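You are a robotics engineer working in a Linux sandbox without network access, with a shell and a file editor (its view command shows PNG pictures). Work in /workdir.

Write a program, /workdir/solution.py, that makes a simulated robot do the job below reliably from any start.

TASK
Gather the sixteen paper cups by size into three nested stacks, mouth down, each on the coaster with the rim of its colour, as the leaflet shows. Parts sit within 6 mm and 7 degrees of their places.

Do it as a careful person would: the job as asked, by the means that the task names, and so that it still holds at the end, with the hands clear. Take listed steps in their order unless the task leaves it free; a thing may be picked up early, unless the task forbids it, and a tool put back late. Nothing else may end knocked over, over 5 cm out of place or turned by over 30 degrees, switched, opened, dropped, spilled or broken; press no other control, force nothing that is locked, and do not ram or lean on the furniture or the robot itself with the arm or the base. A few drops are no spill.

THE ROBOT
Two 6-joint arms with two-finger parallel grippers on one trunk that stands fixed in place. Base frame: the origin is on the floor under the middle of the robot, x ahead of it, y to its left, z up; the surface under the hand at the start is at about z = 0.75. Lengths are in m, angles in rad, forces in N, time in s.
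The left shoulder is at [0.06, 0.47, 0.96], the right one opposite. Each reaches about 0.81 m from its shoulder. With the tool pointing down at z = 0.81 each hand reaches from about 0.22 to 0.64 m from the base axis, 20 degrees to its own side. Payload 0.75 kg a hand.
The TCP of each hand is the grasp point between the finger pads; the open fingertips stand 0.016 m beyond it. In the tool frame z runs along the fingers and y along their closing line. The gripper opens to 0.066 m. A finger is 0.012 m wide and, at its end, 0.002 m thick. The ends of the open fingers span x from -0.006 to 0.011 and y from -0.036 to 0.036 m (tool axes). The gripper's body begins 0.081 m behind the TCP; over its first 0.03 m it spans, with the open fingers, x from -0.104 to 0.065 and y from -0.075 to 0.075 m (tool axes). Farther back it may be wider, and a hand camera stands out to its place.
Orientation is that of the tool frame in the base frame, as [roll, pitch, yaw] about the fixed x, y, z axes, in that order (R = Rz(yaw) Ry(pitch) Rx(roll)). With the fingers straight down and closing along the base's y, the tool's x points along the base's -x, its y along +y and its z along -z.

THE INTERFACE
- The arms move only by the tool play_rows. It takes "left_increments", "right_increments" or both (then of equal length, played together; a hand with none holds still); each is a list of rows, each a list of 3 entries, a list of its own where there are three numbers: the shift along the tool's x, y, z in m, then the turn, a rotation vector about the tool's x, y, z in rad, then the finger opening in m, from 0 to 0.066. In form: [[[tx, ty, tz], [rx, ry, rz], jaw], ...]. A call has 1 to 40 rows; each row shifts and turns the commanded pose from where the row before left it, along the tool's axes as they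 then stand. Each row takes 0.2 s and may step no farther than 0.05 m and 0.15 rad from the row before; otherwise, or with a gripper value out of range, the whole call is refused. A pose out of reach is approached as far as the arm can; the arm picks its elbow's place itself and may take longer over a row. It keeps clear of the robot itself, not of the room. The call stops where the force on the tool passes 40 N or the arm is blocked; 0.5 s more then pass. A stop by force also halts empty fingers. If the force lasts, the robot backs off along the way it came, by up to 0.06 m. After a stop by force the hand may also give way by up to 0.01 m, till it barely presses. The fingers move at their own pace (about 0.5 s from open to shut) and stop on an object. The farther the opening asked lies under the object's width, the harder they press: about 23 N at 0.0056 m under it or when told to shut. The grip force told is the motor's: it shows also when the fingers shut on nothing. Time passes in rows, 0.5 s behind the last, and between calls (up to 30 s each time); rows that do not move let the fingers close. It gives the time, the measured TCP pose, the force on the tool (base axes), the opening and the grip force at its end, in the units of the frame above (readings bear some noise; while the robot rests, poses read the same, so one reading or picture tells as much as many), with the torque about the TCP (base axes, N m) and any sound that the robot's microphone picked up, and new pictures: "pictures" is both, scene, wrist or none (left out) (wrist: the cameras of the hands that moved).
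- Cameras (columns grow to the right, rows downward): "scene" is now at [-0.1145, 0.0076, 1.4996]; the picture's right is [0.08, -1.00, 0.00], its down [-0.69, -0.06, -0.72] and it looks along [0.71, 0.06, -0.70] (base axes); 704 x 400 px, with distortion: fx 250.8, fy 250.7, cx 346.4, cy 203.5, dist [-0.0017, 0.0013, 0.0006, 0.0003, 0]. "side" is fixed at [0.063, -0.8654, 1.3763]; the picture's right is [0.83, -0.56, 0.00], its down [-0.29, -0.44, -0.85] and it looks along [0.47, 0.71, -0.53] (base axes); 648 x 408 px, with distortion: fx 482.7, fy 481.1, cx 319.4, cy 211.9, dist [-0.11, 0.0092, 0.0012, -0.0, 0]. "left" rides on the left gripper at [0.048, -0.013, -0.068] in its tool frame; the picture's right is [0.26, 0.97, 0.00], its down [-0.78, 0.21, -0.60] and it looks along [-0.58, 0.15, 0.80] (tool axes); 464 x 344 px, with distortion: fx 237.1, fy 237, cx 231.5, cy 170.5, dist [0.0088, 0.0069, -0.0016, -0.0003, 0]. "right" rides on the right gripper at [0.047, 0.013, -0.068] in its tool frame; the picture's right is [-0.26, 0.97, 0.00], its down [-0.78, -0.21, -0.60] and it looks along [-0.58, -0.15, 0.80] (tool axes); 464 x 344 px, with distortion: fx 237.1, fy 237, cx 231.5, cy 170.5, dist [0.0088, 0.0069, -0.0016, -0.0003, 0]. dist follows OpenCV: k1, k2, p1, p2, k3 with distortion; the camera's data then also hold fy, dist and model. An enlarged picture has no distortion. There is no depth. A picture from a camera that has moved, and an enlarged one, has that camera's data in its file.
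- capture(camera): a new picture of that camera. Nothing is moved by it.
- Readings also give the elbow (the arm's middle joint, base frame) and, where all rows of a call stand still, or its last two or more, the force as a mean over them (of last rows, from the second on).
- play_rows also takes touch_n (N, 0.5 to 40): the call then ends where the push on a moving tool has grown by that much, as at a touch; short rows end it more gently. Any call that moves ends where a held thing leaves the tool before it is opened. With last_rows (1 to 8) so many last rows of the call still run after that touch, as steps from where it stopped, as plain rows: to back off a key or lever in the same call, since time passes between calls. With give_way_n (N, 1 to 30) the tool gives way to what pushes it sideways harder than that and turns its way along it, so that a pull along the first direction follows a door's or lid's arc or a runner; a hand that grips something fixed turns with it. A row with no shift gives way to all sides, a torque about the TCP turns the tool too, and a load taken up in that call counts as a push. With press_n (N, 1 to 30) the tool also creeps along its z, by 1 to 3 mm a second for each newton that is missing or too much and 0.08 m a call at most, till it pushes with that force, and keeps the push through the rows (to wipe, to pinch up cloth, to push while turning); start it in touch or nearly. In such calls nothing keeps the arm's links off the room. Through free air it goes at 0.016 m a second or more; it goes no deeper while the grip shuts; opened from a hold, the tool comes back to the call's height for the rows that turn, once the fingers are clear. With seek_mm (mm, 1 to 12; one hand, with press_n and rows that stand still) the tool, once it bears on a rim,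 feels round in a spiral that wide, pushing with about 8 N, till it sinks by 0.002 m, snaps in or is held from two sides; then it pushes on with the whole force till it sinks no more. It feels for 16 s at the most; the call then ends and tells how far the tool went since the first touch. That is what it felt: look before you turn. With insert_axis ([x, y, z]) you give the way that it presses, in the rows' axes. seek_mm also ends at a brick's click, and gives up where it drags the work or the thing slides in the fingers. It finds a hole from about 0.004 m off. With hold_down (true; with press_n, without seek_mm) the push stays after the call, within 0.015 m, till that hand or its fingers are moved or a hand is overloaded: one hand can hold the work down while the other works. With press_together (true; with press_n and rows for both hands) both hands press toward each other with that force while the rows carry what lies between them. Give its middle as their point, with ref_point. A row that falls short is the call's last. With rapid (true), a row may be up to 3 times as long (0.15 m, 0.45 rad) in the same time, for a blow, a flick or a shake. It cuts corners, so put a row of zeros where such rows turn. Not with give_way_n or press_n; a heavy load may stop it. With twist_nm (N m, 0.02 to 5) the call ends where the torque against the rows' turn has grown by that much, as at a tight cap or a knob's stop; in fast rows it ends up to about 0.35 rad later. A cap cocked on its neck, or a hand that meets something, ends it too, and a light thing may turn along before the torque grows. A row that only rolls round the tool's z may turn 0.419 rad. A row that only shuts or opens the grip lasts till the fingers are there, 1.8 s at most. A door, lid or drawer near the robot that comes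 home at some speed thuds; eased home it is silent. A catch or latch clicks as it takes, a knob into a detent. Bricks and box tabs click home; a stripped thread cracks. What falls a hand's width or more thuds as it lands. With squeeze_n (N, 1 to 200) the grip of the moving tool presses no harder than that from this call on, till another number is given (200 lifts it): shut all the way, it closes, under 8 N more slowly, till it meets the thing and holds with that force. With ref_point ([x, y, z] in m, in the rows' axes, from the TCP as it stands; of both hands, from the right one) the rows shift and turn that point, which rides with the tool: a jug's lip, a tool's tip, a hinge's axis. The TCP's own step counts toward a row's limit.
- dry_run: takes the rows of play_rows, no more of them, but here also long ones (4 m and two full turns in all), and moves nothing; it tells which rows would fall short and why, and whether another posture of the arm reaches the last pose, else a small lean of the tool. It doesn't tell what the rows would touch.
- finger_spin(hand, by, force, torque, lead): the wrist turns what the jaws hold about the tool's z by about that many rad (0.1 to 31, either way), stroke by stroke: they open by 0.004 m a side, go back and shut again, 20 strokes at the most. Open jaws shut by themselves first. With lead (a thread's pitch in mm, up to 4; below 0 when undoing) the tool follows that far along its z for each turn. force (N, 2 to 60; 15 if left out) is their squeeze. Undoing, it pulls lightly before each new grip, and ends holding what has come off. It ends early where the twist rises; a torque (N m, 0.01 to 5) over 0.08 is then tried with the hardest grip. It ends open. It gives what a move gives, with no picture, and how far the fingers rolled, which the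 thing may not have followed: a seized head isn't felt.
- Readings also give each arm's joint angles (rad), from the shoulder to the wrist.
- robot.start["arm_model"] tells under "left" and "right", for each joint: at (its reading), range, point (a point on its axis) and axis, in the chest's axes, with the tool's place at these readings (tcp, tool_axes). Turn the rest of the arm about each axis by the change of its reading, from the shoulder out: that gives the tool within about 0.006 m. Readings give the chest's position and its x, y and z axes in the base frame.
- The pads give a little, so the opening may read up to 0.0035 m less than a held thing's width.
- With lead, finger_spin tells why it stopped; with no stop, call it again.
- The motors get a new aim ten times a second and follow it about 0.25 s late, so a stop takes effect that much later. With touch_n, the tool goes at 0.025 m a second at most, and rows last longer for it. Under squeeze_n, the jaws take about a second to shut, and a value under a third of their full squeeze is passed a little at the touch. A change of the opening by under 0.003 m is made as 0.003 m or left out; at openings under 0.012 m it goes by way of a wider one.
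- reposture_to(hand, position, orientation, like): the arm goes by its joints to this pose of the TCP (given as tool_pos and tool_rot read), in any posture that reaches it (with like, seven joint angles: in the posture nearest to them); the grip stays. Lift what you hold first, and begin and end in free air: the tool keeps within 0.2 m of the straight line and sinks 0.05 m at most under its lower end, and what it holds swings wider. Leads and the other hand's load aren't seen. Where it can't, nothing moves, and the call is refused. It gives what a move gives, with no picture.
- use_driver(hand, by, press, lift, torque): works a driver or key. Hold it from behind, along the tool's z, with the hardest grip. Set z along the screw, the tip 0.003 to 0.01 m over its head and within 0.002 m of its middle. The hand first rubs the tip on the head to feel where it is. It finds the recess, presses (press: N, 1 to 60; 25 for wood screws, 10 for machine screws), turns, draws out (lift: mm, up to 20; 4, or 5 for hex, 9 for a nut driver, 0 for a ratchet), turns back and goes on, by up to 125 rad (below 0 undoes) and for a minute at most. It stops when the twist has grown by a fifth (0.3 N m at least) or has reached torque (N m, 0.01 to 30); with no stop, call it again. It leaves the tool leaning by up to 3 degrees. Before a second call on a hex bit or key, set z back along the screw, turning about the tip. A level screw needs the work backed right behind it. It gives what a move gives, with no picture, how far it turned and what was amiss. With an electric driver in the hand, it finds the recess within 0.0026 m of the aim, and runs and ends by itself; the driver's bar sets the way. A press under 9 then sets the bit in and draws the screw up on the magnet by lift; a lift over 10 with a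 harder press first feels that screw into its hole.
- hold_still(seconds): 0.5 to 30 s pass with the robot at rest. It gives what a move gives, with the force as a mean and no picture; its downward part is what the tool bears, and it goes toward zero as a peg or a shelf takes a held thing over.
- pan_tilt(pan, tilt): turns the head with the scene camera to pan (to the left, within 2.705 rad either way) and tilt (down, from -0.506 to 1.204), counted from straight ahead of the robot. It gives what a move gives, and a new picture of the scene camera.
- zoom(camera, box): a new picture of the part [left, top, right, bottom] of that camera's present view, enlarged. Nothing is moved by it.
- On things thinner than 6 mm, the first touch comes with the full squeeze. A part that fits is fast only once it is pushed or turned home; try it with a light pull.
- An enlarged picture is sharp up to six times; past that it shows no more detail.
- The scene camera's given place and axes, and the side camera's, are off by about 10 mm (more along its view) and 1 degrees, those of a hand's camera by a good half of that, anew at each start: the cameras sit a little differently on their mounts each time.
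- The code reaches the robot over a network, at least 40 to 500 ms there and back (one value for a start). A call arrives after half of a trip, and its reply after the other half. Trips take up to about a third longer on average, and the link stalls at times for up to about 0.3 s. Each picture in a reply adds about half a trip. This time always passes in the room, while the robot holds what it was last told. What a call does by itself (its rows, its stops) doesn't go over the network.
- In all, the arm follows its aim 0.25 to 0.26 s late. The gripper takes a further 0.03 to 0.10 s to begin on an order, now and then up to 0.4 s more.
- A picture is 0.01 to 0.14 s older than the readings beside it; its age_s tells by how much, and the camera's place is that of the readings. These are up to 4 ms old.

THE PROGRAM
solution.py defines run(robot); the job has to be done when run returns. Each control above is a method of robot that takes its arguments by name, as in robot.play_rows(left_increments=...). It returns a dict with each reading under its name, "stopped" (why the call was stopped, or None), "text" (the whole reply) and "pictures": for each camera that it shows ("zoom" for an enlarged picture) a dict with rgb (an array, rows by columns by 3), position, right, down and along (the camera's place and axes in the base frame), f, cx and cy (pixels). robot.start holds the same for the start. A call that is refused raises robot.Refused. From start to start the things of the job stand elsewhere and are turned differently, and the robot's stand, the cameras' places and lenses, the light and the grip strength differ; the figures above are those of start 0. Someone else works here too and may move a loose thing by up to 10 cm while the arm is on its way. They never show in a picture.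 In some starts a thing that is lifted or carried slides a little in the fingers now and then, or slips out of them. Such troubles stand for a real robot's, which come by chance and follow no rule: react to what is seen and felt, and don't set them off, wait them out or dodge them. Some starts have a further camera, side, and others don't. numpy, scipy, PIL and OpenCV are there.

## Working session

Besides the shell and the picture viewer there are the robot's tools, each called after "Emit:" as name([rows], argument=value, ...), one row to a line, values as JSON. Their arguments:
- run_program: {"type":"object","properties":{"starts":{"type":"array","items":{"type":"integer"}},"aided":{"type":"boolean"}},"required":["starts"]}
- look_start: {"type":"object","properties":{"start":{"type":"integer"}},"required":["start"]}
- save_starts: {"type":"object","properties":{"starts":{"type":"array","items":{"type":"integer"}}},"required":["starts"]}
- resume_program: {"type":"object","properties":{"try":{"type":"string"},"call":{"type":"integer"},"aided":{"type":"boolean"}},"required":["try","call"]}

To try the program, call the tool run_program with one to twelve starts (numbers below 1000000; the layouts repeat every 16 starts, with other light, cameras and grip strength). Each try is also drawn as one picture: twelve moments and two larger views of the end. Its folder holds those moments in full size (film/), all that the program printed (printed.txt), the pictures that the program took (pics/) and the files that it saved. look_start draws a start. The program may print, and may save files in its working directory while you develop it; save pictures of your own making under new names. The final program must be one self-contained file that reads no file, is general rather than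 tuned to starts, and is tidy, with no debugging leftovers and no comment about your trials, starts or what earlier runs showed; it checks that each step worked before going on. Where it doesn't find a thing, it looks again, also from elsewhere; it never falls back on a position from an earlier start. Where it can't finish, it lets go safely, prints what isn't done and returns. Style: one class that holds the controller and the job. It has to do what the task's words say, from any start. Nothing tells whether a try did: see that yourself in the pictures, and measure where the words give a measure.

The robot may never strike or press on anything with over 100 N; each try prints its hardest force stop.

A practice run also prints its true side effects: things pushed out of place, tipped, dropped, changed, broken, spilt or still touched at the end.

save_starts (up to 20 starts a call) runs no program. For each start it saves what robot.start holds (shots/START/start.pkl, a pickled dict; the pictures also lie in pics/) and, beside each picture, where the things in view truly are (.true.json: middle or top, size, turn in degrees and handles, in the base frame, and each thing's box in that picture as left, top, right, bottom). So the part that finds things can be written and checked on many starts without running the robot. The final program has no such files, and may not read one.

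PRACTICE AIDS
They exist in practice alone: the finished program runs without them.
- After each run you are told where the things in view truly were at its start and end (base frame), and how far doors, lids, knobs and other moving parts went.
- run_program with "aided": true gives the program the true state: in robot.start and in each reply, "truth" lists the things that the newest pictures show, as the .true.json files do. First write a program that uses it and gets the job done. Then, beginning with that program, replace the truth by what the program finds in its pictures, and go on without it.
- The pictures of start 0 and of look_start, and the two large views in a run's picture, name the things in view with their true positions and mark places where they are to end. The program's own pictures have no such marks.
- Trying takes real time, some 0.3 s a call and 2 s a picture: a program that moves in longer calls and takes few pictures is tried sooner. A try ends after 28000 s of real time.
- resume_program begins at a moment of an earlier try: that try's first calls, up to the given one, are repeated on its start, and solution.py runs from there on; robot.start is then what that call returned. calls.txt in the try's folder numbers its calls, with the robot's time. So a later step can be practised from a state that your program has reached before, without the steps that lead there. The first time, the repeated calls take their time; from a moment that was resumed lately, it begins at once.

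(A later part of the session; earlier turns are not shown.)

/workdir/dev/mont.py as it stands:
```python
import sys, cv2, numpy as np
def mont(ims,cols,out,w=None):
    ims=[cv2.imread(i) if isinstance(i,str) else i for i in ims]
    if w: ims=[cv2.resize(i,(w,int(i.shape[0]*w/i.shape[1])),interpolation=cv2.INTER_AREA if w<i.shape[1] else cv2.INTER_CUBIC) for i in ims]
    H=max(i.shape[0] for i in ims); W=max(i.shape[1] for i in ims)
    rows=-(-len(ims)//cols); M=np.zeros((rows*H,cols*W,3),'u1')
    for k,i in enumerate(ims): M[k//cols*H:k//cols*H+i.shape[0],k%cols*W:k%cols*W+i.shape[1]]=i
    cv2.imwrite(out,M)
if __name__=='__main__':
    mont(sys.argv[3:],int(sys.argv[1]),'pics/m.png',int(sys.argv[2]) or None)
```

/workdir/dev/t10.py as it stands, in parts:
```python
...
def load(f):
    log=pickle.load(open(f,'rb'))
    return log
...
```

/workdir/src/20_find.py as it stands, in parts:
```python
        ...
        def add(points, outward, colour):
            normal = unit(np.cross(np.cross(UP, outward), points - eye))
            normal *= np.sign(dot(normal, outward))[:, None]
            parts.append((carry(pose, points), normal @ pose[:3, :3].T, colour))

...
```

```bash
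cd /workdir && for s in 16 17 18 19 20 21 22 23 24 25 26 27; do echo "=== $s"; grep -v "^   #" runs/015_start$s/printed.txt | grep -v -- "-> seat" ; done; ls runs/015_start16
```

```text
=== 16
  > search_tray
prepared {'white': 0, 'brown': 0, 'teal': 0} [10, 9]
brown down [0.62 0.18] left lean -15/14 cost 2.43 -> down [0.37 0.09] 0
brown up [ 0.52 -0.49] right lean -135/14 cost 4.12 -> side [ 0.47 -0.4 ] 300
brown side [ 0.66 -0.2 ] right lean -135/14 cost 4.70 -> side [ 0.53 -0.4 ] 300
teal down [0.47 0.2 ] left lean 0/14 cost 2.08 -> down [0.36 0.07] 0
teal side [0.61 0.08] left lean -105/7 cost 6.38 -> side [0.37 0.09] 90
END {'white': (6, [-2.2, 1.3, 0.0]), 'brown': (5, [-3.5, -0.5, 0.0]), 'teal': (5, [-3.1, 1.9, 0.0])} 1292 s
=== 17
  > search_tray
prepared {'white': 0, 'brown': 0, 'teal': 0} [10, 9]
the right arm was stopped: stopped in row 7 (right hand): the held thing left the tool; the commanded pose is now the measured one
  > destination
  < destination True down [ 0.4529 -0.0319]
white side [ 0.31 -0.16] right lean -105/14 cost 3.89 -> side [ 0.31 -0.19] 180
brown side [ 0.57 -0.18] right lean -120/14 cost 4.72 -> side [ 0.56 -0.38] 270
brown down [0.55 0.21] left lean -15/14 cost 2.35 -> down [0.32 0.09] 0
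brown up [ 0.47 -0.48] right lean -135/14 cost 4.07 -> side [ 0.51 -0.4 ] 300
the right arm was stopped: stopped in row 15 (right hand): the held thing left the tool; the commanded pose is now the measured one
teal down [0.43 0.21] left lean 0/14 cost 2.44 -> down [0.32 0.09] 0
teal side [0.61 0.09] left lean 75/7 cost 7.45 -> side [0.37 0.09] 60
END {'white': (6, [-2.0, -0.1, 0.0]), 'brown': (5, [-0.5, 2.0, 0.0]), 'teal': (5, [-2.4, 0.7, 0.0])} 1313 s
=== 18
  > search_tray
prepared {'white': 0, 'brown': 0, 'teal': 0} [10, 9]
white side [ 0.33 -0.16] right lean 105/14 cost 3.74 -> side [ 0.33 -0.17] 150
brown down [0.59 0.18] left lean -15/14 cost 2.37 -> down [0.37 0.09] 0
the brown cup is not where it was
brown down [0.54 0.11] left lean -15/14 cost 2.37 -> down [0.37 0.09] 0
brown up [ 0.46 -0.49] right lean -135/14 cost 4.08 -> side [ 0.44 -0.4 ] 270
brown side [ 0.62 -0.21] right lean -120/14 cost 4.29 -> side [ 0.45 -0.42] 240
teal down [0.45 0.2 ] left lean 0/14 cost 2.04 -> down [ 0.33 -0.01] 0
teal side [0.62 0.08] left lean -105/7 cost 8.40 -> side [0.34 0.09] 90
END {'white': (6, [2.3, 2.0, 0.0]), 'brown': (5, [-1.8, -0.1, 0.0]), 'teal': (5, [-2.2, 0.9, 0.0])} 1272 s
=== 19
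  > search_tray
prepared {'white': 0, 'brown': 0, 'teal': 0} [10, 8]
white side [ 0.34 -0.08] right lean 105/14 cost 3.77 -> side [ 0.34 -0.07] 150
brown up [ 0.48 -0.38] right lean -135/14 cost 4.18 -> side [ 0.47 -0.3 ] 300
brown side [ 0.61 -0.12] right lean -135/14 cost 5.35 -> side [ 0.47 -0.3 ] 300
teal down [0.48 0.28] left lean 0/14 cost 2.07 -> down [ 0.34 -0.01] 0
teal side [0.6  0.14] left lean 105/7 cost 5.09 -> side [0.34 0.09] 90
the right arm was stopped: stopped in row 32 (right hand): the held thing left the tool; the commanded pose is now the measured one
  > search
  < search {'white': 0, 'brown': 0, 'teal': 0}
teal side [ 0.45 -0.22] right lean -105/14 cost 3.56 -> side [ 0.36 -0.33] 210
something has moved at [ 0.45 -0.22]
  > search
  < search {'white': 0, 'brown': 0, 'teal': 0}
teal side [ 0.45 -0.22] right lean 120/14 cost 3.90 -> side [ 0.37 -0.3 ] 300
END {'white': (6, [2.0, 2.4, 0.0]), 'brown': (5, [-2.5, 2.1, 0.0]), 'teal': (5, [-3.3, 0.9, 0.0])} 1314 s
=== 20
  > search_tray
prepared {'white': 0, 'brown': 0, 'teal': 0} [10, 8]
brown up [ 0.51 -0.37] right lean -135/14 cost 4.20 -> side [ 0.46 -0.3 ] 300
brown side [ 0.63 -0.1 ] right lean -135/14 cost 5.78 -> side [ 0.46 -0.3 ] 300
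teal down [0.44 0.31] left lean 0/14 cost 2.05 -> down [0.35 0.  ] 0
teal side [0.6  0.18] left lean -105/7 cost 4.91 -> side [0.35 0.  ] 90
END {'white': (6, [-0.3, -1.4, 0.0]), 'brown': (5, [-1.4, 2.4, 0.0]), 'teal': (5, [-1.6, 1.0, 0.0])} 1119 s
=== 21
  > search_tray
prepared {'white': 0, 'brown': 0, 'teal': 0} [10, 10]
brown down [0.63 0.21] left lean -15/14 cost 2.28 -> down [0.36 0.08] 0
brown up [ 0.53 -0.46] right lean -135/14 cost 4.09 -> side [ 0.53 -0.4 ] 300
brown side [ 0.63 -0.19] right lean -120/14 cost 4.41 -> side [ 0.57 -0.4 ] 270
teal down [0.52 0.22] left lean 0/14 cost 2.09 -> down [0.36 0.07] 0
teal side [0.63 0.11] left lean -105/7 cost 6.42 -> side [0.37 0.09] 90
END {'white': (6, [-1.6, 0.7, 0.0]), 'brown': (5, [-2.0, 1.9, 0.0]), 'teal': (5, [-2.6, -0.7, 0.0])} 1206 s
=== 22
  > search_tray
prepared {'white': 0, 'brown': 0, 'teal': 0} [10, 8]
white down [ 0.6  -0.18] right lean -15/14 cost 2.20 -> down [ 0.37 -0.01] 0
brown up [ 0.55 -0.3 ] right lean -135/14 cost 4.17 -> side [ 0.47 -0.2 ] 300
brown side [ 0.65 -0.03] right lean -135/7 cost 6.92 -> side [ 0.47 -0.2 ] 300
teal down [0.51 0.37] left lean -15/14 cost 2.11 -> down [ 0.37 -0.01] 0
teal side [0.62 0.24] left lean 90/14 cost 4.06 -> side [0.37 0.09] 90
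END {'white': (6, [-2.0, -0.7, 0.0]), 'brown': (5, [-3.0, 0.2, 0.0]), 'teal': (5, [-2.7, 0.1, 0.0])} 1364 s
=== 23
  > search_tray
prepared {'white': 0, 'brown': 0, 'teal': 0} [10, 9]
the white cup is not where it was
white side [ 0.34 -0.14] right lean 105/14 cost 3.90 -> side [ 0.35 -0.15] 150
brown down [0.61 0.22] left lean -15/14 cost 2.27 -> down [0.35 0.09] 0
brown side [ 0.62 -0.22] right lean -120/14 cost 4.23 -> side [ 0.35 -0.15] 300
brown up [ 0.5  -0.46] right lean -135/14 cost 4.19 -> side [ 0.47 -0.4 ] 300
teal down [0.44 0.22] left lean 0/14 cost 2.29 -> down [0.35 0.09] 0
teal side [0.62 0.08] left lean -105/7 cost 8.52 -> side [0.35 0.09] 90
END {'white': (6, [-1.2, -1.5, 0.0]), 'brown': (5, [-2.7, 0.1, 0.0]), 'teal': (5, [-2.0, 2.0, 0.0])} 1275 s
=== 24
  > search_tray
prepared {'white': 0, 'brown': 0, 'teal': 0} [10, 9]
white side [ 0.33 -0.16] right lean 105/14 cost 3.74 -> side [ 0.32 -0.15] 150
brown down [0.56 0.2 ] left lean -15/14 cost 2.34 -> down [0.37 0.09] 0
brown up [ 0.47 -0.45] right lean -135/14 cost 4.27 -> side [ 0.42 -0.4 ] 270
brown side [ 0.58 -0.2 ] right lean -120/14 cost 4.14 -> side [ 0.47 -0.41] 270
teal down [0.44 0.21] left lean 0/14 cost 2.05 -> down [ 0.32 -0.01] 0
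teal side [0.6 0.1] left lean -120/7 cost 6.21 -> side [0.34 0.09] 90
END {'white': (6, [2.3, 0.1, 0.0]), 'brown': (5, [-1.9, -0.2, 0.0]), 'teal': (5, [-3.1, 0.9, 0.0])} 1147 s
=== 25
  > search_tray
prepared {'white': 0, 'brown': 0, 'teal': 0} [10, 9]
white side [ 0.34 -0.14] right lean -105/14 cost 3.70 -> side [ 0.33 -0.21] 210
brown down [0.65 0.21] left lean -30/14 cost 2.65 -> down [0.35 0.09] 0
brown side [ 0.6  -0.18] right lean -120/14 cost 3.79 -> side [ 0.55 -0.36] 300
brown up [ 0.48 -0.47] right lean -135/14 cost 4.45 -> side [ 0.34 -0.19] 120
teal down [0.49 0.22] left lean 0/14 cost 2.08 -> down [0.34 0.08] 0
teal side [0.6  0.09] left lean -105/7 cost 6.67 -> side [0.34 0.08] 90
END {'white': (6, [3.8, -0.3, 0.0]), 'brown': (5, [-1.1, 0.6, 0.0]), 'teal': (5, [-2.7, 0.9, 0.0])} 1222 s
=== 26
  > search_tray
prepared {'white': 0, 'brown': 0, 'teal': 0} [10, 9]
white side [ 0.33 -0.18] right lean -105/14 cost 3.75 -> side [ 0.33 -0.24] 180
brown side [ 0.6 -0.2] right lean -120/14 cost 4.54 -> side [ 0.33 -0.2 ] 120
brown down [0.64 0.17] left lean -30/14 cost 2.65 -> down [0.37 0.07] 0
brown up [ 0.5  -0.47] right lean 135/14 cost 4.12 -> side [ 0.46 -0.4 ] 120
teal down [0.43 0.18] left lean -15/14 cost 2.13 -> down [ 0.33 -0.1 ] 0
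teal side [0.6  0.04] left lean -120/7 cost 7.08 -> side [ 0.33 -0.1 ] 90
END {'white': (6, [-0.5, -1.2, 0.0]), 'brown': (5, [-1.4, 1.3, 0.0]), 'teal': (5, [-3.3, 0.8, 0.0])} 1181 s
=== 27
  > search_tray
prepared {'white': 0, 'brown': 0, 'teal': 0} [10, 8]
brown up [ 0.5 -0.3] right lean -135/14 cost 4.23 -> side [ 0.47 -0.26] 330
brown side [ 0.61 -0.06] right lean -135/14 cost 5.82 -> side [ 0.47 -0.26] 150
teal down [0.5  0.35] left lean 0/14 cost 2.06 -> down [ 0.35 -0.01] 0
teal side [0.62 0.22] left lean 90/14 cost 4.62 -> side [0.35 0.09] 90
END {'white': (6, [-1.1, -2.6, 0.0]), 'brown': (5, [-1.1, 0.1, 0.0]), 'teal': (5, [-1.2, -0.7, 0.0])} 1148 s
calls.txt
end.pkl
film
film.png
notes.pkl
pics
printed.txt
solution.py
state.pkl
```

```bash
cd /workdir && grep -n -B8 -A14 "held thing left" runs/015_start17/printed.txt | cut -c1-220; grep -n -B8 -A16 "held thing left" runs/015_start19/printed.txt | cut -c1-220
```

```text
6-   #3 t=182 held sq=0.94 d=[-2.7  0.   1. ] turn=[ 0.   0.2 -0. ] slid=2.6 agreement=0.79 info=[0.5 0.2 0.1]
7-   #4 t=189 held sq=0.94 d=[-0.8 -0.2 -0.4] turn=[-0.1  0.4  0. ] slid=0.6 agreement=0.7 info=[ 0.1 -0.9 -0.3]
8-   #5 t=199 held sq=0.94 d=[ 0.1 -0.  -0.1] turn=[-0.1  0.1  0. ] slid=0.3 agreement=0.74 info=[-0.  -0.6 -0. ]
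9-   #6 t=214 held sq=0.94 d=[ 0.8 -0.1 -0.1] turn=[-0.1 -2.1  0. ] slid=2.4 agreement=0.75 info=[-0.3 -0.7  0.2]
10-   #7 t=230 stack d=[ 0.4 -1.3 -0.5] dyaw=0.0 agreement=0.88 info=floor 0.0075 axis [ 0.001   0.0022 -1.    ] off [ 0.5 -1.1]
11-white down [ 0.31 -0.44] right lean -15/14 cost 0.60 -> seat
12-   #8 t=238 sight d=[0.1 0.9 0.6] dyaw=0.0 fits=[0.88, 0.88, 0.88, 0.79, 0.85]
13-   #9 t=244 sight d=[-0.   0.4 -0.2] dyaw=0.0 fits=[0.85, 0.88, 0.85, 0.39, 0.65]
14:the right arm was stopped: stopped in row 7 (right hand): the held thing left the tool; the commanded pose is now the measured one
15-  > destination
16-  < destination True down [ 0.4529 -0.0319]
17-   #10 t=273 held sq=0.89 d=[2.6 0.8 7.2] turn=[-0.1  0.6  0. ] slid=7.9 agreement=0.45 info=[-0.8  0.4 -1. ]
18-   #11 t=276 held sq=0.92 d=[ 2.8 -0.5 11. ] turn=[-0.3 -0.   0.1] slid=11.4 agreement=0.6 info=[-0.3  1.  -0.9]
19-   #12 t=280 held sq=0.93 d=[-0.8 -0.5  1.2] turn=[ 0.  -0.5 -0. ] slid=2.1 agreement=0.68 info=[-0.4  0.1  0.2]
20-   #13 t=288 held sq=0.93 d=[-0.2  0.1  0.3] turn=[ 0.2  0.  -0. ] slid=0.4 agreement=0.67 info=[-0.1 -0.8 -0.6]
21-   #14 t=300 held sq=0.93 d=[-0.2 -0.1  0.2] turn=[-0.1  0.   0. ] slid=0.3 agreement=0.67 info=[-0.4 -0.2 -0.5]
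22-   #15 t=322 stack d=[0.7 0.8 0.2] dyaw=0.0 agreement=0.91 info=floor 0.0162 axis [-0.0025 -0.0014 -1.    ] off [ 0.5 -0.2]
23-white down [0.44 0.1 ] left lean -30/14 cost 0.62 -> seat
24-   #16 t=331 sight d=[ 1.5 -0.3  0.8] dyaw=0.0 fits=[0.85, 0.82, 0.85, 0.87, 0.68]
25-   #17 t=341 sight d=[-0.5 -0.9 -0.1] dyaw=0.0 fits=[0.81, 0.84, 0.81, 0.5, 0.52]
26-   #18 t=356 held sq=0.91 d=[-0.2 -0.1 -0.1] turn=[-0.2 -0.6  0.1] slid=1.2 agreement=0.76 info=[-0.7 -0.   0.2]
27-   #19 t=362 held sq=0.91 d=[ 0.   0.2 -0.3] turn=[ 0.1  0.7 -0.1] slid=1.3 agreement=0.74 info=[-1.1 -0.   0. ]
28-   #20 t=369 held sq=0.91 d=[ 0.3 -0.1  0.1] turn=[ 0.  -0.5 -0. ] slid=0.7 agreement=0.71 info=[-0.5 -0.7  0. ]
--
135-   #113 t=1348 held sq=0.93 d=[-0.1  0.1  0.1] turn=[-0.1  0.4  0. ] slid=0.4 agreement=0.9 info=[ 0.2 -0.6  0.6]
136-   #114 t=1352 held sq=0.93 d=[ 0.  -0.  -0.1] turn=[-0.1  0.   0. ] slid=0.1 agreement=0.91 info=[-0.3 -0.4  0.4]
137-   #115 t=1358 held sq=0.93 d=[ 0.  0. -0.] turn=[-0.  0.  0.] slid=0.1 agreement=0.91 info=[-0.8 -0.5  0.5]
138-   #116 t=1373 stack d=[-1.  -0.   0.8] dyaw=0.0 agreement=0.99 info=floor 0.0168 axis [-0.0067 -0.0038 -1.    ] off [ 0.9 -1.4]
139-teal down [ 0.66 -0.46] right lean -30/14 cost 0.61 -> seat
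140-   #117 t=1382 sight d=[-0.5 -0.1  1.4] dyaw=0.0 fits=[0.97, 0.98, 0.97, 0.98, 0.76]
141-   #118 t=1388 sight d=[-0.7 -0.2 -0.6] dyaw=0.0 fits=[0.93, 1.0, 0.93, 0.71, 0.54]
142-   #119 t=1398 held sq=0.95 d=[-1.8 -0.5  0.5] turn=[-0.1 -0.4  0.1] slid=2.2 agreement=0.68 info=[ 0.8 -1.1  1.3]
143:the right arm was stopped: stopped in row 15 (right hand): the held thing left the tool; the commanded pose is now the measured one
144-   #120 t=1411 find info=missing [0, 0, 1] found teal down [ 0.5214 -0.3219] 0 s=0.95
145-teal down [ 0.52 -0.32] right lean 0/14 cost 0.32 -> seat
146-   #121 t=1420 sight d=[-0.8  0.2 -1. ] dyaw=0.0 fits=[0.86, 1.0, 0.86, 0.97, 0.94]
147-   #122 t=1427 sight d=[ 0.2 -0.3  0.4] dyaw=0.0 fits=[0.87, 1.0, 0.86, 0.54, 0.84]
148-   #123 t=1436 held sq=0.94 d=[-1.1 -0.6 -1.5] turn=[-0.2 -0.1  0. ] slid=1.9 agreement=0.87 info=[ 1.6 -0.1  1.4]
149-   #124 t=1442 held sq=0.94 d=[-0.1  0.2  0.1] turn=[-0.2  0.2  0. ] slid=0.4 agreement=0.94 info=[ 1.  -1.1  1.6]
150-   #125 t=1447 held sq=0.94 d=[ 0. -0. -0.] turn=[-0.1  0.1  0. ] slid=0.1 agreement=0.94 info=[ 0.1 -0.   0.7]
151-   #126 t=1459 held sq=0.94 d=[ 0.1 -0.  -0.1] turn=[-0.  0.  0.] slid=0.1 agreement=0.93 info=[ 0.3 -0.4  1.1]
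152-   #127 t=1480 stack d=[-0.2 -0.5  0.3] dyaw=0.0 agreement=0.96 info=floor 0.0243 axis [-0.0048 -0.0017 -1.    ] off [ 0.2 -2. ]
153-teal down [0.43 0.21] left lean 0/14 cost 2.44 -> down [0.32 0.09] 0
154-   #128 t=1503 sight d=[-0.2 -0.7 -0.7] dyaw=0.0 fits=[0.88, 1.0, 0.88, 0.91, 0.93]
155-   #129 t=1510 sight d=[ 0.1  0.6 -0.4] dyaw=0.0 fits=[0.91, 1.0, 0.91, 0.72, 0.76]
156-   #130 t=1524 held sq=0.95 d=[-1.3  0.7  0.1] turn=[ 0.2  0.3 -0. ] slid=1.1 agreement=0.97 info=[0.3 0.5 1.4]
157-   #131 t=1528 held sq=0.95 d=[ 0.2  0.1 -0.5] turn=[-0.1 -0.2  0. ] slid=0.5 agreement=0.86 info=[-0.8  0.7 -0. ]
156-   #134 t=1358 held sq=0.96 d=[-0.4  0.9  0.7] turn=[-0. -1.  0.] slid=0.9 agreement=0.83 info=[ 1.1 -1.2  0.8]
157-   #135 t=1366 held sq=0.96 d=[-0.  -0.   0.3] turn=[-0.  -0.   0.1] slid=0.3 agreement=0.81 info=[ 1.9 -1.3  1.7]
158-   #136 t=1371 held sq=0.96 d=[ 0.  -0.1 -0. ] turn=[ 0.   0.1 -0. ] slid=0.1 agreement=0.73 info=[ 1.  -1.5  0.4]
159-   #137 t=1385 find info=missing [0, 0, 1] found teal side [0.3431 0.0906] 89 s=0.89
160-teal side [0.34 0.09] right lean 60/14 cost 0.98 -> seat
161-   #138 t=1394 sight d=[ 0.4 -0.4 -0.1] dyaw=-0.4 fits=[0.89, 1.0, 0.89, 0.9, 0.72]
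162-   #139 t=1400 sight d=[0.2 1.3 0.5] dyaw=-0.0 fits=[0.91, 1.0, 0.91, 0.83, 0.64]
163-   #140 t=1410 held sq=0.93 d=[-0.6  0.2 -0.9] turn=[-0.1 -0.9 -0.1] slid=2.0 agreement=0.88 info=[0.1 0.6 0.3]
164:the right arm was stopped: stopped in row 32 (right hand): the held thing left the tool; the commanded pose is now the measured one
165-   #141 t=1426 find info=missing [0, 0, 1] found 
166-  > search
167-  < search {'white': 0, 'brown': 0, 'teal': 0}
168-teal side [ 0.45 -0.22] right lean -105/14 cost 3.56 -> side [ 0.36 -0.33] 210
169-   #142 t=1458 sight d=[ 2.1 -0.2  8.7] dyaw=-3.4 fits=[0.95, 1.0, 0.95, 0.31, 0.66]
170-   #143 t=1465 sight d=[-0.3  0.1 -0.6] dyaw=-0.0 fits=[0.96, 1.0, 0.96, 0.76, 0.63]
171-something has moved at [ 0.45 -0.22]
172-   #144 t=1474 find info=missing [0, 0, 1] found 
173-  > search
174-  < search {'white': 0, 'brown': 0, 'teal': 0}
175-teal side [ 0.45 -0.22] right lean 120/14 cost 3.90 -> side [ 0.37 -0.3 ] 300
176-   #145 t=1507 sight d=[ 3.7 -0.2  9. ] dyaw=-3.4 fits=[0.94, 1.0, 0.94, 0.25, 0.73]
177-   #146 t=1512 sight d=[1.  0.1 0.4] dyaw=-0.2 fits=[0.93, 1.0, 0.93, 0.49, 0.79]
178-   #147 t=1522 held sq=0.95 d=[0.5 0.3 0.5] turn=[ 0.1  1.  -0.3] slid=1.5 agreement=0.8 info=[0.2 0.2 0.3]
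179-   #148 t=1526 held sq=0.95 d=[-0.1 -0.  -0. ] turn=[ 0.1 -0.1 -0.1] slid=0.2 agreement=0.86 info=[-0.9 -0.9  0.5]
180-   #149 t=1530 held sq=0.95 d=[-0. -0. -0.] turn=[ 0.1 -0.  -0.1] slid=0.1 agreement=0.89 info=[-0.7 -0.3  0.4]
```

View /workdir/runs/015_start17/film.png

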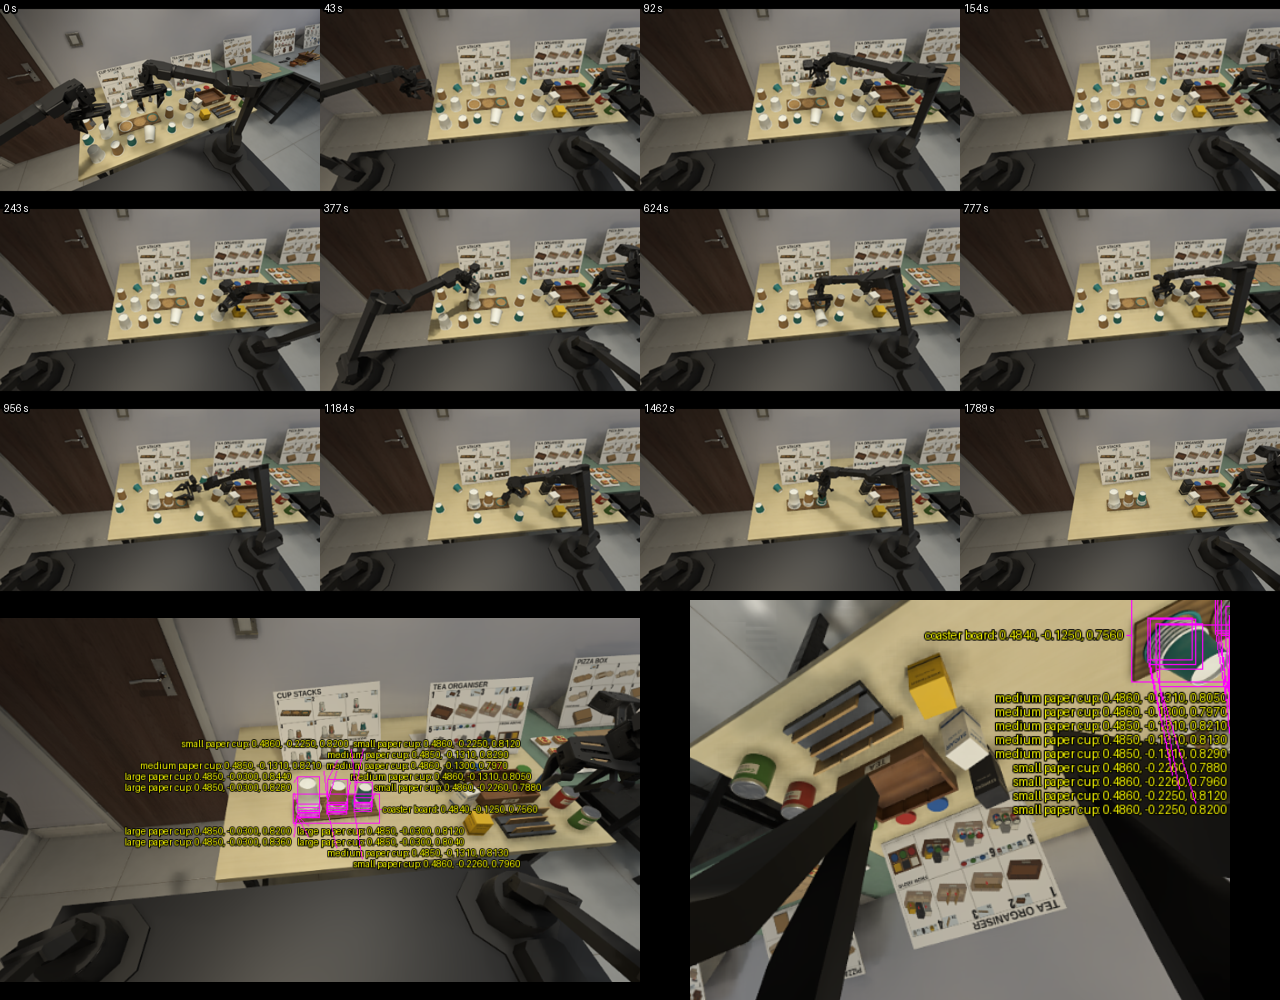

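```bash
cd /workdir && ls runs/015_start17/film runs/015_start17/pics | head -40; tail -5 runs/015_start17/printed.txt | cut -c1-600; for s in 16 17 18 19 20 21 22 23 24 25 26 27; do echo "== $s"; grep " stack d=" runs/015_start$s/printed.txt | sed -E 's/.*off \[ *([-0-9.]+) +([-0-9.]+) *\]/(\1,\2)/' | tr '\n' ' '; echo; done
```

```text
runs/015_start17/film:
00_0s.png
01_43s.png
02_92s.png
03_154s.png
04_243s.png
05_377s.png
06_624s.png
07_777s.png
08_956s.png
09_1184s.png
10_1462s.png
11_1789s.png

runs/015_start17/pics:
000_left.json
000_left.png
000_right.json
000_right.png
000_scene.json
000_scene.png
000_side.json
000_side.png
007_scene.json
007_scene.png
008_zoom.json
008_zoom.png
009_zoom.json
009_zoom.png
010_zoom.json
010_zoom.png
011_zoom.json
011_zoom.png
012_zoom.json
012_zoom.png
013_zoom.json
013_zoom.png
015_zoom.json
015_zoom.png
016_zoom.json
   #151 t=1759 held sq=0.93 d=[ 0.   0.1 -0. ] turn=[ 0.1 -0.1  0.1] slid=0.2 agreement=0.85 info=[-1.1 -0.3  0.9]
   #152 t=1770 held sq=0.93 d=[ 0.  0. -0.] turn=[0.  0.  0.1] slid=0.1 agreement=0.84 info=[-0.5 -0.4  2. ]
   #153 t=1786 stack d=[-1.4  1.9  1.2] dyaw=0.0 agreement=0.99 info=floor 0.0412 axis [-0.0032 -0.0004 -1.    ] off [ 1.1 -0.4]
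   #154 t=1786 end
END {'white': (6, [-2.0, -0.1, 0.0]), 'brown': (5, [-0.5, 2.0, 0.0]), 'teal': (5, [-2.4, 0.7, 0.0])} 1313 s
== 16
(1.1,-0.9) (0.5,-0.6) (-0.7,-0.8) (0.2,-0.4) (0.2,-0.8) (3.2,-0.9) (-0.3,-0.9) (0.8,-0.8) (0.8,-0.9) (2.3,1.) (2.,1.7) (-1.4,0.2) (-2.,-0.2) (-1.3,-1.) (-0.3,-2.3) (1.,-1.3) 
== 17
(0.5,-1.1) (0.5,-0.2) (0.,-0.7) (1.,-0.8) (1.2,0.2) (1.6,-0.4) (-0.5,-2.3) (-0.8,-1.9) (0.7,-1.8) (0.7,-1.7) (0.4,-1.5) (1.2,-0.4) (0.9,-1.4) (0.2,-2.) (1.6,-1.8) (1.1,-0.4) 
== 18
(0.3,-0.6) (-0.8,-0.5) (-1.6,-0.7) (-2.,-0.8) (-1.7,-1.3) (-2.5,-2.2) (1.3,0.6) (0.7,0.8) (0.,0.9) (1.6,1.3) (0.6,0.6) (0.4,0.1) (1.7,-0.3) (1.5,0.) (2.1,-1.3) (0.9,-0.) 
== 19
(0.3,-1.5) (-1.7,-1.1) (-1.5,-0.9) (-1.6,-1.9) (-2.6,-1.) (-2.5,-2.2) (-0.5,-0.6) (-0.5,-1.6) (0.5,-2.) (0.9,-2.) (2.6,-1.9) (0.4,0.6) (0.6,-0.3) (1.3,-1.) (1.3,-1.1) (2.3,-0.6) 
== 20
(-1.1,0.3) (-1.3,1.7) (-1.3,2.) (-2.,2.1) (-2.4,2.2) (-0.4,1.1) (0.6,-0.7) (-0.9,-1.2) (0.6,-2.) (1.1,-2.8) (1.5,-2.3) (0.5,-0.1) (-1.4,-0.7) (-1.2,-1.3) (-0.5,-1.4) (1.7,-1.2) 
== 21
(0.4,-1.1) (-0.8,-0.7) (-1.2,0.6) (-1.5,0.8) (-0.8,1.) (1.5,-0.3) (-0.4,-1.) (-0.1,-1.5) (0.1,-1.9) (0.5,-2.1) (1.6,-1.2) (0.2,1.1) (0.8,0.4) (1.6,0.3) (1.3,0.5) (1.9,0.9) 
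== 22
(2.1,-0.6) (1.5,1.3) (2.3,0.) (2.3,0.8) (2.8,-0.3) (1.4,0.2) (-1.2,-0.2) (-1.4,-1.2) (-1.2,-0.7) (1.9,-0.7) (2.8,-0.8) (-0.6,-0.1) (1.4,0.6) (-0.8,-0.5) (-0.8,-1.5) (2.5,-0.2) 
== 23
(-0.6,0.3) (0.8,2.) (0.5,2.2) (0.3,1.7) (0.3,1.3) (0.7,1.6) (-0.5,1.3) (-0.1,-0.2) (0.5,-0.3) (1.6,-0.2) (2.1,0.1) (-0.,-0.5) (-0.1,-0.8) (0.4,-1.1) (0.5,-2.) (0.9,-1.5) 
== 24
(-0.5,-0.5) (-2.2,-0.5) (-2.8,-0.1) (-3.1,-0.1) (-2.2,-0.9) (-2.1,0.1) (1.4,0.1) (1.7,-0.2) (0.9,0.4) (2.2,0.7) (1.3,0.9) (-1.3,-0.3) (-1.4,-0.7) (0.8,-0.2) (1.6,-0.6) (3.,-0.6) 
== 25
(-0.8,0.6) (-1.7,0.6) (-0.9,0.5) (-1.3,0.5) (-1.6,0.8) (-3.,0.6) (1.4,-0.9) (0.,-1.) (0.1,-0.9) (1.2,0.2) (0.8,0.3) (0.7,0.2) (1.,-0.8) (1.3,-0.9) (0.6,-1.9) (1.3,-0.2) 
== 26
(-0.1,0.5) (0.6,2.2) (0.6,2.4) (-0.4,2.5) (0.2,2.3) (0.2,1.5) (0.2,-1.4) (0.3,-0.3) (0.5,0.3) (0.3,-1.1) (1.9,-0.8) (1.5,-0.3) (1.9,-1.1) (2.,-0.5) (2.4,-0.7) (3.3,-0.3) 
== 27
(1.4,1.) (0.7,1.7) (0.3,1.9) (0.1,2.2) (-0.1,2.6) (1.,3.) (-0.5,0.2) (-1.1,-0.3) (-1.7,1.1) (0.4,1.) (1.8,-0.1) (0.,-0.1) (-0.7,-0.) (-0.4,0.1) (-0.1,0.) (0.8,0.7) 
```

```bash
cd /workdir && ls shots | head -30; python - <<'E'
import json,glob
f=sorted(glob.glob('shots/0/**/*scene*.true.json',recursive=True))[0]
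d=json.load(open(f))
print(type(d), list(d)[:5] if isinstance(d,dict) else len(d))
items=d if isinstance(d,list) else d.get('things',d)
seen=set()
for t in items:
    n=t.get('name') or t.get('what')
    if n in seen: continue
    seen.add(n); print(json.dumps(t)[:260])
E
grep -h "not where\|has moved\|left the tool\|lost" runs/01[2-5]_start*/printed.txt | sort | uniq -c; for s in 16 17 18 19 20 21 22 23 24 25 26 27; do grep -m1 -n "^   #" runs/015_start$s/printed.txt | cut -c1-140; done
```

```text
0
1
10
11
12
13
14
15
2
3
4
5
6
7
8
9
      5 TROUBLE the brown cup is not where it was
      1 TROUBLE the teal cup is not where it was
      1 something has moved at [ 0.45 -0.22]
      1 the brown cup is not where it was
      1 the right arm was stopped: stopped in row 15 (right hand): the held thing left the tool; the commanded pose is now the measured one
      1 the right arm was stopped: stopped in row 32 (right hand): the held thing left the tool; the commanded pose is now the measured one
      1 the right arm was stopped: stopped in row 7 (right hand): the held thing left the tool; the commanded pose is now the measured one
      1 the white cup is not where it was
4:   #1 t=175 sight d=[-2.   0.5 -1.3] dyaw=0.0 fits=[0.72, 0.85, 0.72, 0.8, 0.89]
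4:   #1 t=161 sight d=[-0.1 -1.  -0.9] dyaw=0.0 fits=[0.7, 0.9, 0.7, 0.84, 0.85]
4:   #1 t=146 sight d=[-0.6 -0.7 -0.8] dyaw=0.0 fits=[0.86, 0.84, 0.86, 0.86, 0.91]
4:   #1 t=140 sight d=[-0.5  0.3  1. ] dyaw=0.0 fits=[0.8, 0.7, 0.8, 0.92, 0.7]
4:   #1 t=140 sight d=[-0.6  0.7 -0.4] dyaw=0.0 fits=[0.63, 0.76, 0.62, 0.92, 0.7]
4:   #1 t=162 sight d=[ 0.2 -0.2  0.5] dyaw=0.0 fits=[0.94, 0.73, 0.94, 0.82, 0.7]
4:   #1 t=170 sight d=[ 0.2 -0.2 -0.8] dyaw=0.0 fits=[0.93, 0.95, 0.93, 0.86, 0.81]
4:   #1 t=184 sight d=[-0.1 -1.  -1.2] dyaw=0.0 fits=[0.9, 0.89, 0.9, 0.75, 0.81]
4:   #1 t=138 sight d=[-0.3  0.  -0.6] dyaw=0.0 fits=[0.84, 0.87, 0.84, 0.83, 0.87]
4:   #1 t=150 sight d=[-1.4  2.   0.8] dyaw=0.0 fits=[0.99, 0.77, 0.99, 0.84, 0.8]
4:   #1 t=147 sight d=[-0.5  0.1  0.1] dyaw=0.0 fits=[0.85, 0.86, 0.85, 0.82, 0.84]
4:   #1 t=136 sight d=[ 0.2  0.6 -0.6] dyaw=0.0 fits=[0.93, 0.92, 0.93, 0.91, 0.85]Traceback (most recent call last):
  File "<stdin>", line 2, in <module>
IndexError: list index out of range
```

```bash
cd /workdir && cat dev/lib.py dev/v.py; grep -n -B3 -A6 "not where" runs/015_start18/printed.txt runs/015_start23/printed.txt | cut -c1-200
```

```text
import glob, pickle, time, sys
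sys.path.insert(0,'/workdir/dev')
from mont import mont
exec(''.join(open(f).read() for f in sorted(glob.glob('/workdir/src/*.py'))))
np.set_printoptions(precision=4, suppress=True, linewidth=170)
def blank():
    S=CupStacker.__new__(CupStacker); S.balance={}; return S
def draw(S,view,cups,k=1.5,label=True,edges=()):
    im=cv2.resize(np.clip(view.rgb[...,::-1],0,255).astype('u1'),None,fx=k,fy=k,interpolation=cv2.INTER_CUBIC)
    for e in [S.visible(view,c,cups) for c in cups]+list(edges):
        for p in S.project(view,e.points): cv2.circle(im,tuple(int(round(v*16)) for v in (p+0.5)*k-0.5),14,(0,0,255),-1,cv2.LINE_AA,4)
    for c in cups:
        if label: cv2.putText(im,f'{c.score:.2f}',tuple(int(v) for v in S.project(view,c.end if c.kind!='tray' else np.r_[c.place,0.75])*k-[15,-5]),0,0.45,(255,0,0),1)
    return im
def notes(run):
    out={}
    with open(f'/workdir/runs/{run}/notes.pkl','rb') as f:
        while True:
            try: n=pickle.load(f)
            except EOFError: break
            out[n.n]=n
    return out
def unpack(S,v):
    """Rebuild a logged view."""
    rgb=cv2.imdecode(v.rgb,1).astype(np.float32)
    blur=cv2.GaussianBlur; cv2.GaussianBlur=lambda a,*k: a
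    S.balance[v.name]=np.ones(3,np.float32)
    w=S.develop(v.name,dict(rgb=rgb,right=v.pose[:3,0],down=v.pose[:3,1],along=v.pose[:3,2],position=v.pose[:3,3],f=v.f[0],fy=v.f[1],cx=v.centre[0],cy=v.centre[1],dist=v.dist))
    cv2.GaussianBlur=blur
    w.covered=cv2.imdecode(v.covered,0).astype(np.float32)
    return w
def state(run,name='state.pkl'):
    S=blank(); S.__dict__.update(pickle.load(open(f'/workdir/runs/{run}/{name}','rb'))); S.note=lambda *a,**k:None; return S
def show(S,v,cup,others,k=1.3,text=''):
    im=cv2.resize(np.clip(v.rgb[...,::-1],0,255).astype('u1'),None,fx=k,fy=k,interpolation=cv2.INTER_CUBIC)
    if cup is not None:
        others=[o for o in others if length(o.end-cup.end)>0.02 or o.kind!=cup.kind or cup.state=='held']
        e=S.visible(v,cup,others)
        if len(e.points):
            m=S.match(v,e,2.5)
            for p,w,er in zip(S.project(v,e.points),m.weight,m.error):
                cv2.circle(im,tuple(int(round(x*16)) for x in (p+0.5)*k-0.5),20,(0,255,0) if w>0.5 and abs(er)<1.3 else (0,0,255),-1,cv2.LINE_AA,4)
    cv2.putText(im,text,(4,16),0,0.55,(255,255,0),1,cv2.LINE_AA)
    return im
exec(open('/workdir/dev/lib.py').read())
ims=[]
for a in sys.argv[1:]:
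    run,ns=a.split(':'); N=notes(run); S=blank()
    for n in map(int,ns.split(',')):
        x=N[n]
        for v in x.views:
            v=unpack(S,v); c=getattr(x,'seen',getattr(x,'cup',None))
            ims.append(show(S,v,c,x.others,400/v.size[1],f'{run[-7:]} #{n} {x.tag}')[:, :700])
mont(ims,2 if len(ims)<=6 else 4,'pics/m.png',None if len(ims)<=6 else 480)
runs/015_start18/printed.txt-73-   #62 t=697 stack d=[-0.6  0.2  0.3] dyaw=0.0 agreement=0.98 info=floor 0.0163 axis [-0.004  -0.0013 -1.    ] off [0.7 0.8]
runs/015_start18/printed.txt-74-brown down [0.59 0.18] left lean -15/14 cost 2.37 -> down [0.37 0.09] 0
runs/015_start18/printed.txt-75-   #63 t=727 sight d=[-1.2  0.9 -0.2] dyaw=0.0 fits=[0.02, 0.87, 0.08, 0.02, 0.83]
runs/015_start18/printed.txt:76:the brown cup is not where it was
runs/015_start18/printed.txt-77-   #64 t=734 find info=missing [0, 1, 0] found brown down [0.5415 0.1088] 0 s=0.93
runs/015_start18/printed.txt-78-brown down [0.54 0.11] left lean -15/14 cost 2.37 -> down [0.37 0.09] 0
runs/015_start18/printed.txt-79-   #65 t=765 sight d=[-0.1  0.2 -0.7] dyaw=0.0 fits=[0.92, 0.87, 0.92, 0.92, 0.64]
runs/015_start18/printed.txt-80-   #66 t=770 sight d=[-0.3  0.2 -0.3] dyaw=0.0 fits=[0.9, 0.88, 0.9, 0.81, 0.53]
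runs/015_start18/printed.txt-81-   #67 t=779 held sq=0.95 d=[ 0.7  0.4 -0. ] turn=[ 0.1 -0.6 -0. ] slid=0.3 agreement=0.83 info=[ 0.9 -1.2  1.2]
runs/015_start18/printed.txt-82-   #68 t=783 held sq=0.95 d=[-0.2  0.   0.5] turn=[-0.   0.1  0. ] slid=0.5 agreement=0.88 info=[0.  0.2 1.2]
--
runs/015_start23/printed.txt-34-   #28 t=501 stack d=[ 0.  -0.5  0.2] dyaw=0.0 agreement=0.84 info=floor 0.0322 axis [-0.0014 -0.0008 -1.    ] off [0.3 1.7]
runs/015_start23/printed.txt-35-white down [ 0.61 -0.05] right lean -45/14 cost 1.06 -> seat
runs/015_start23/printed.txt-36-   #29 t=512 sight d=[ 2.2 -1.  -1.2] dyaw=0.0 fits=[0.2, 0.73, 0.2, 0.04, 0.61]
runs/015_start23/printed.txt:37:the white cup is not where it was
runs/015_start23/printed.txt-38-   #30 t=520 find info=missing [1, 0, 0] found white down [ 0.6388 -0.1238] 0 s=0.63
runs/015_start23/printed.txt-39-white down [ 0.64 -0.12] right lean -45/14 cost 1.02 -> seat
runs/015_start23/printed.txt-40-   #31 t=533 sight d=[ 1.  -0.2  1.3] dyaw=0.0 fits=[0.63, 0.76, 0.63, 0.79, 0.3]
runs/015_start23/printed.txt-41-   #32 t=543 sight d=[-1.   1.1 -0.4] dyaw=0.0 fits=[0.61, 0.73, 0.61, 0.41, 0.28]
runs/015_start23/printed.txt-42-   #33 t=554 held sq=0.95 d=[-0.   0.2  0.3] turn=[-0.1 -0.1  0.1] slid=0.6 agreement=0.76 info=[0.2 0.9 0.1]
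runs/015_start23/printed.txt-43-   #34 t=564 held sq=0.95 d=[-0.  -0.3  0.1] turn=[-0.1 -0.1  0.1] slid=0.4 agreement=0.93 info=[ 1.3 -0.6 -0.2]
```

```bash
cd /workdir && python dev/v.py 015_start19:141,142 && echo ok
```

```text
ok
```

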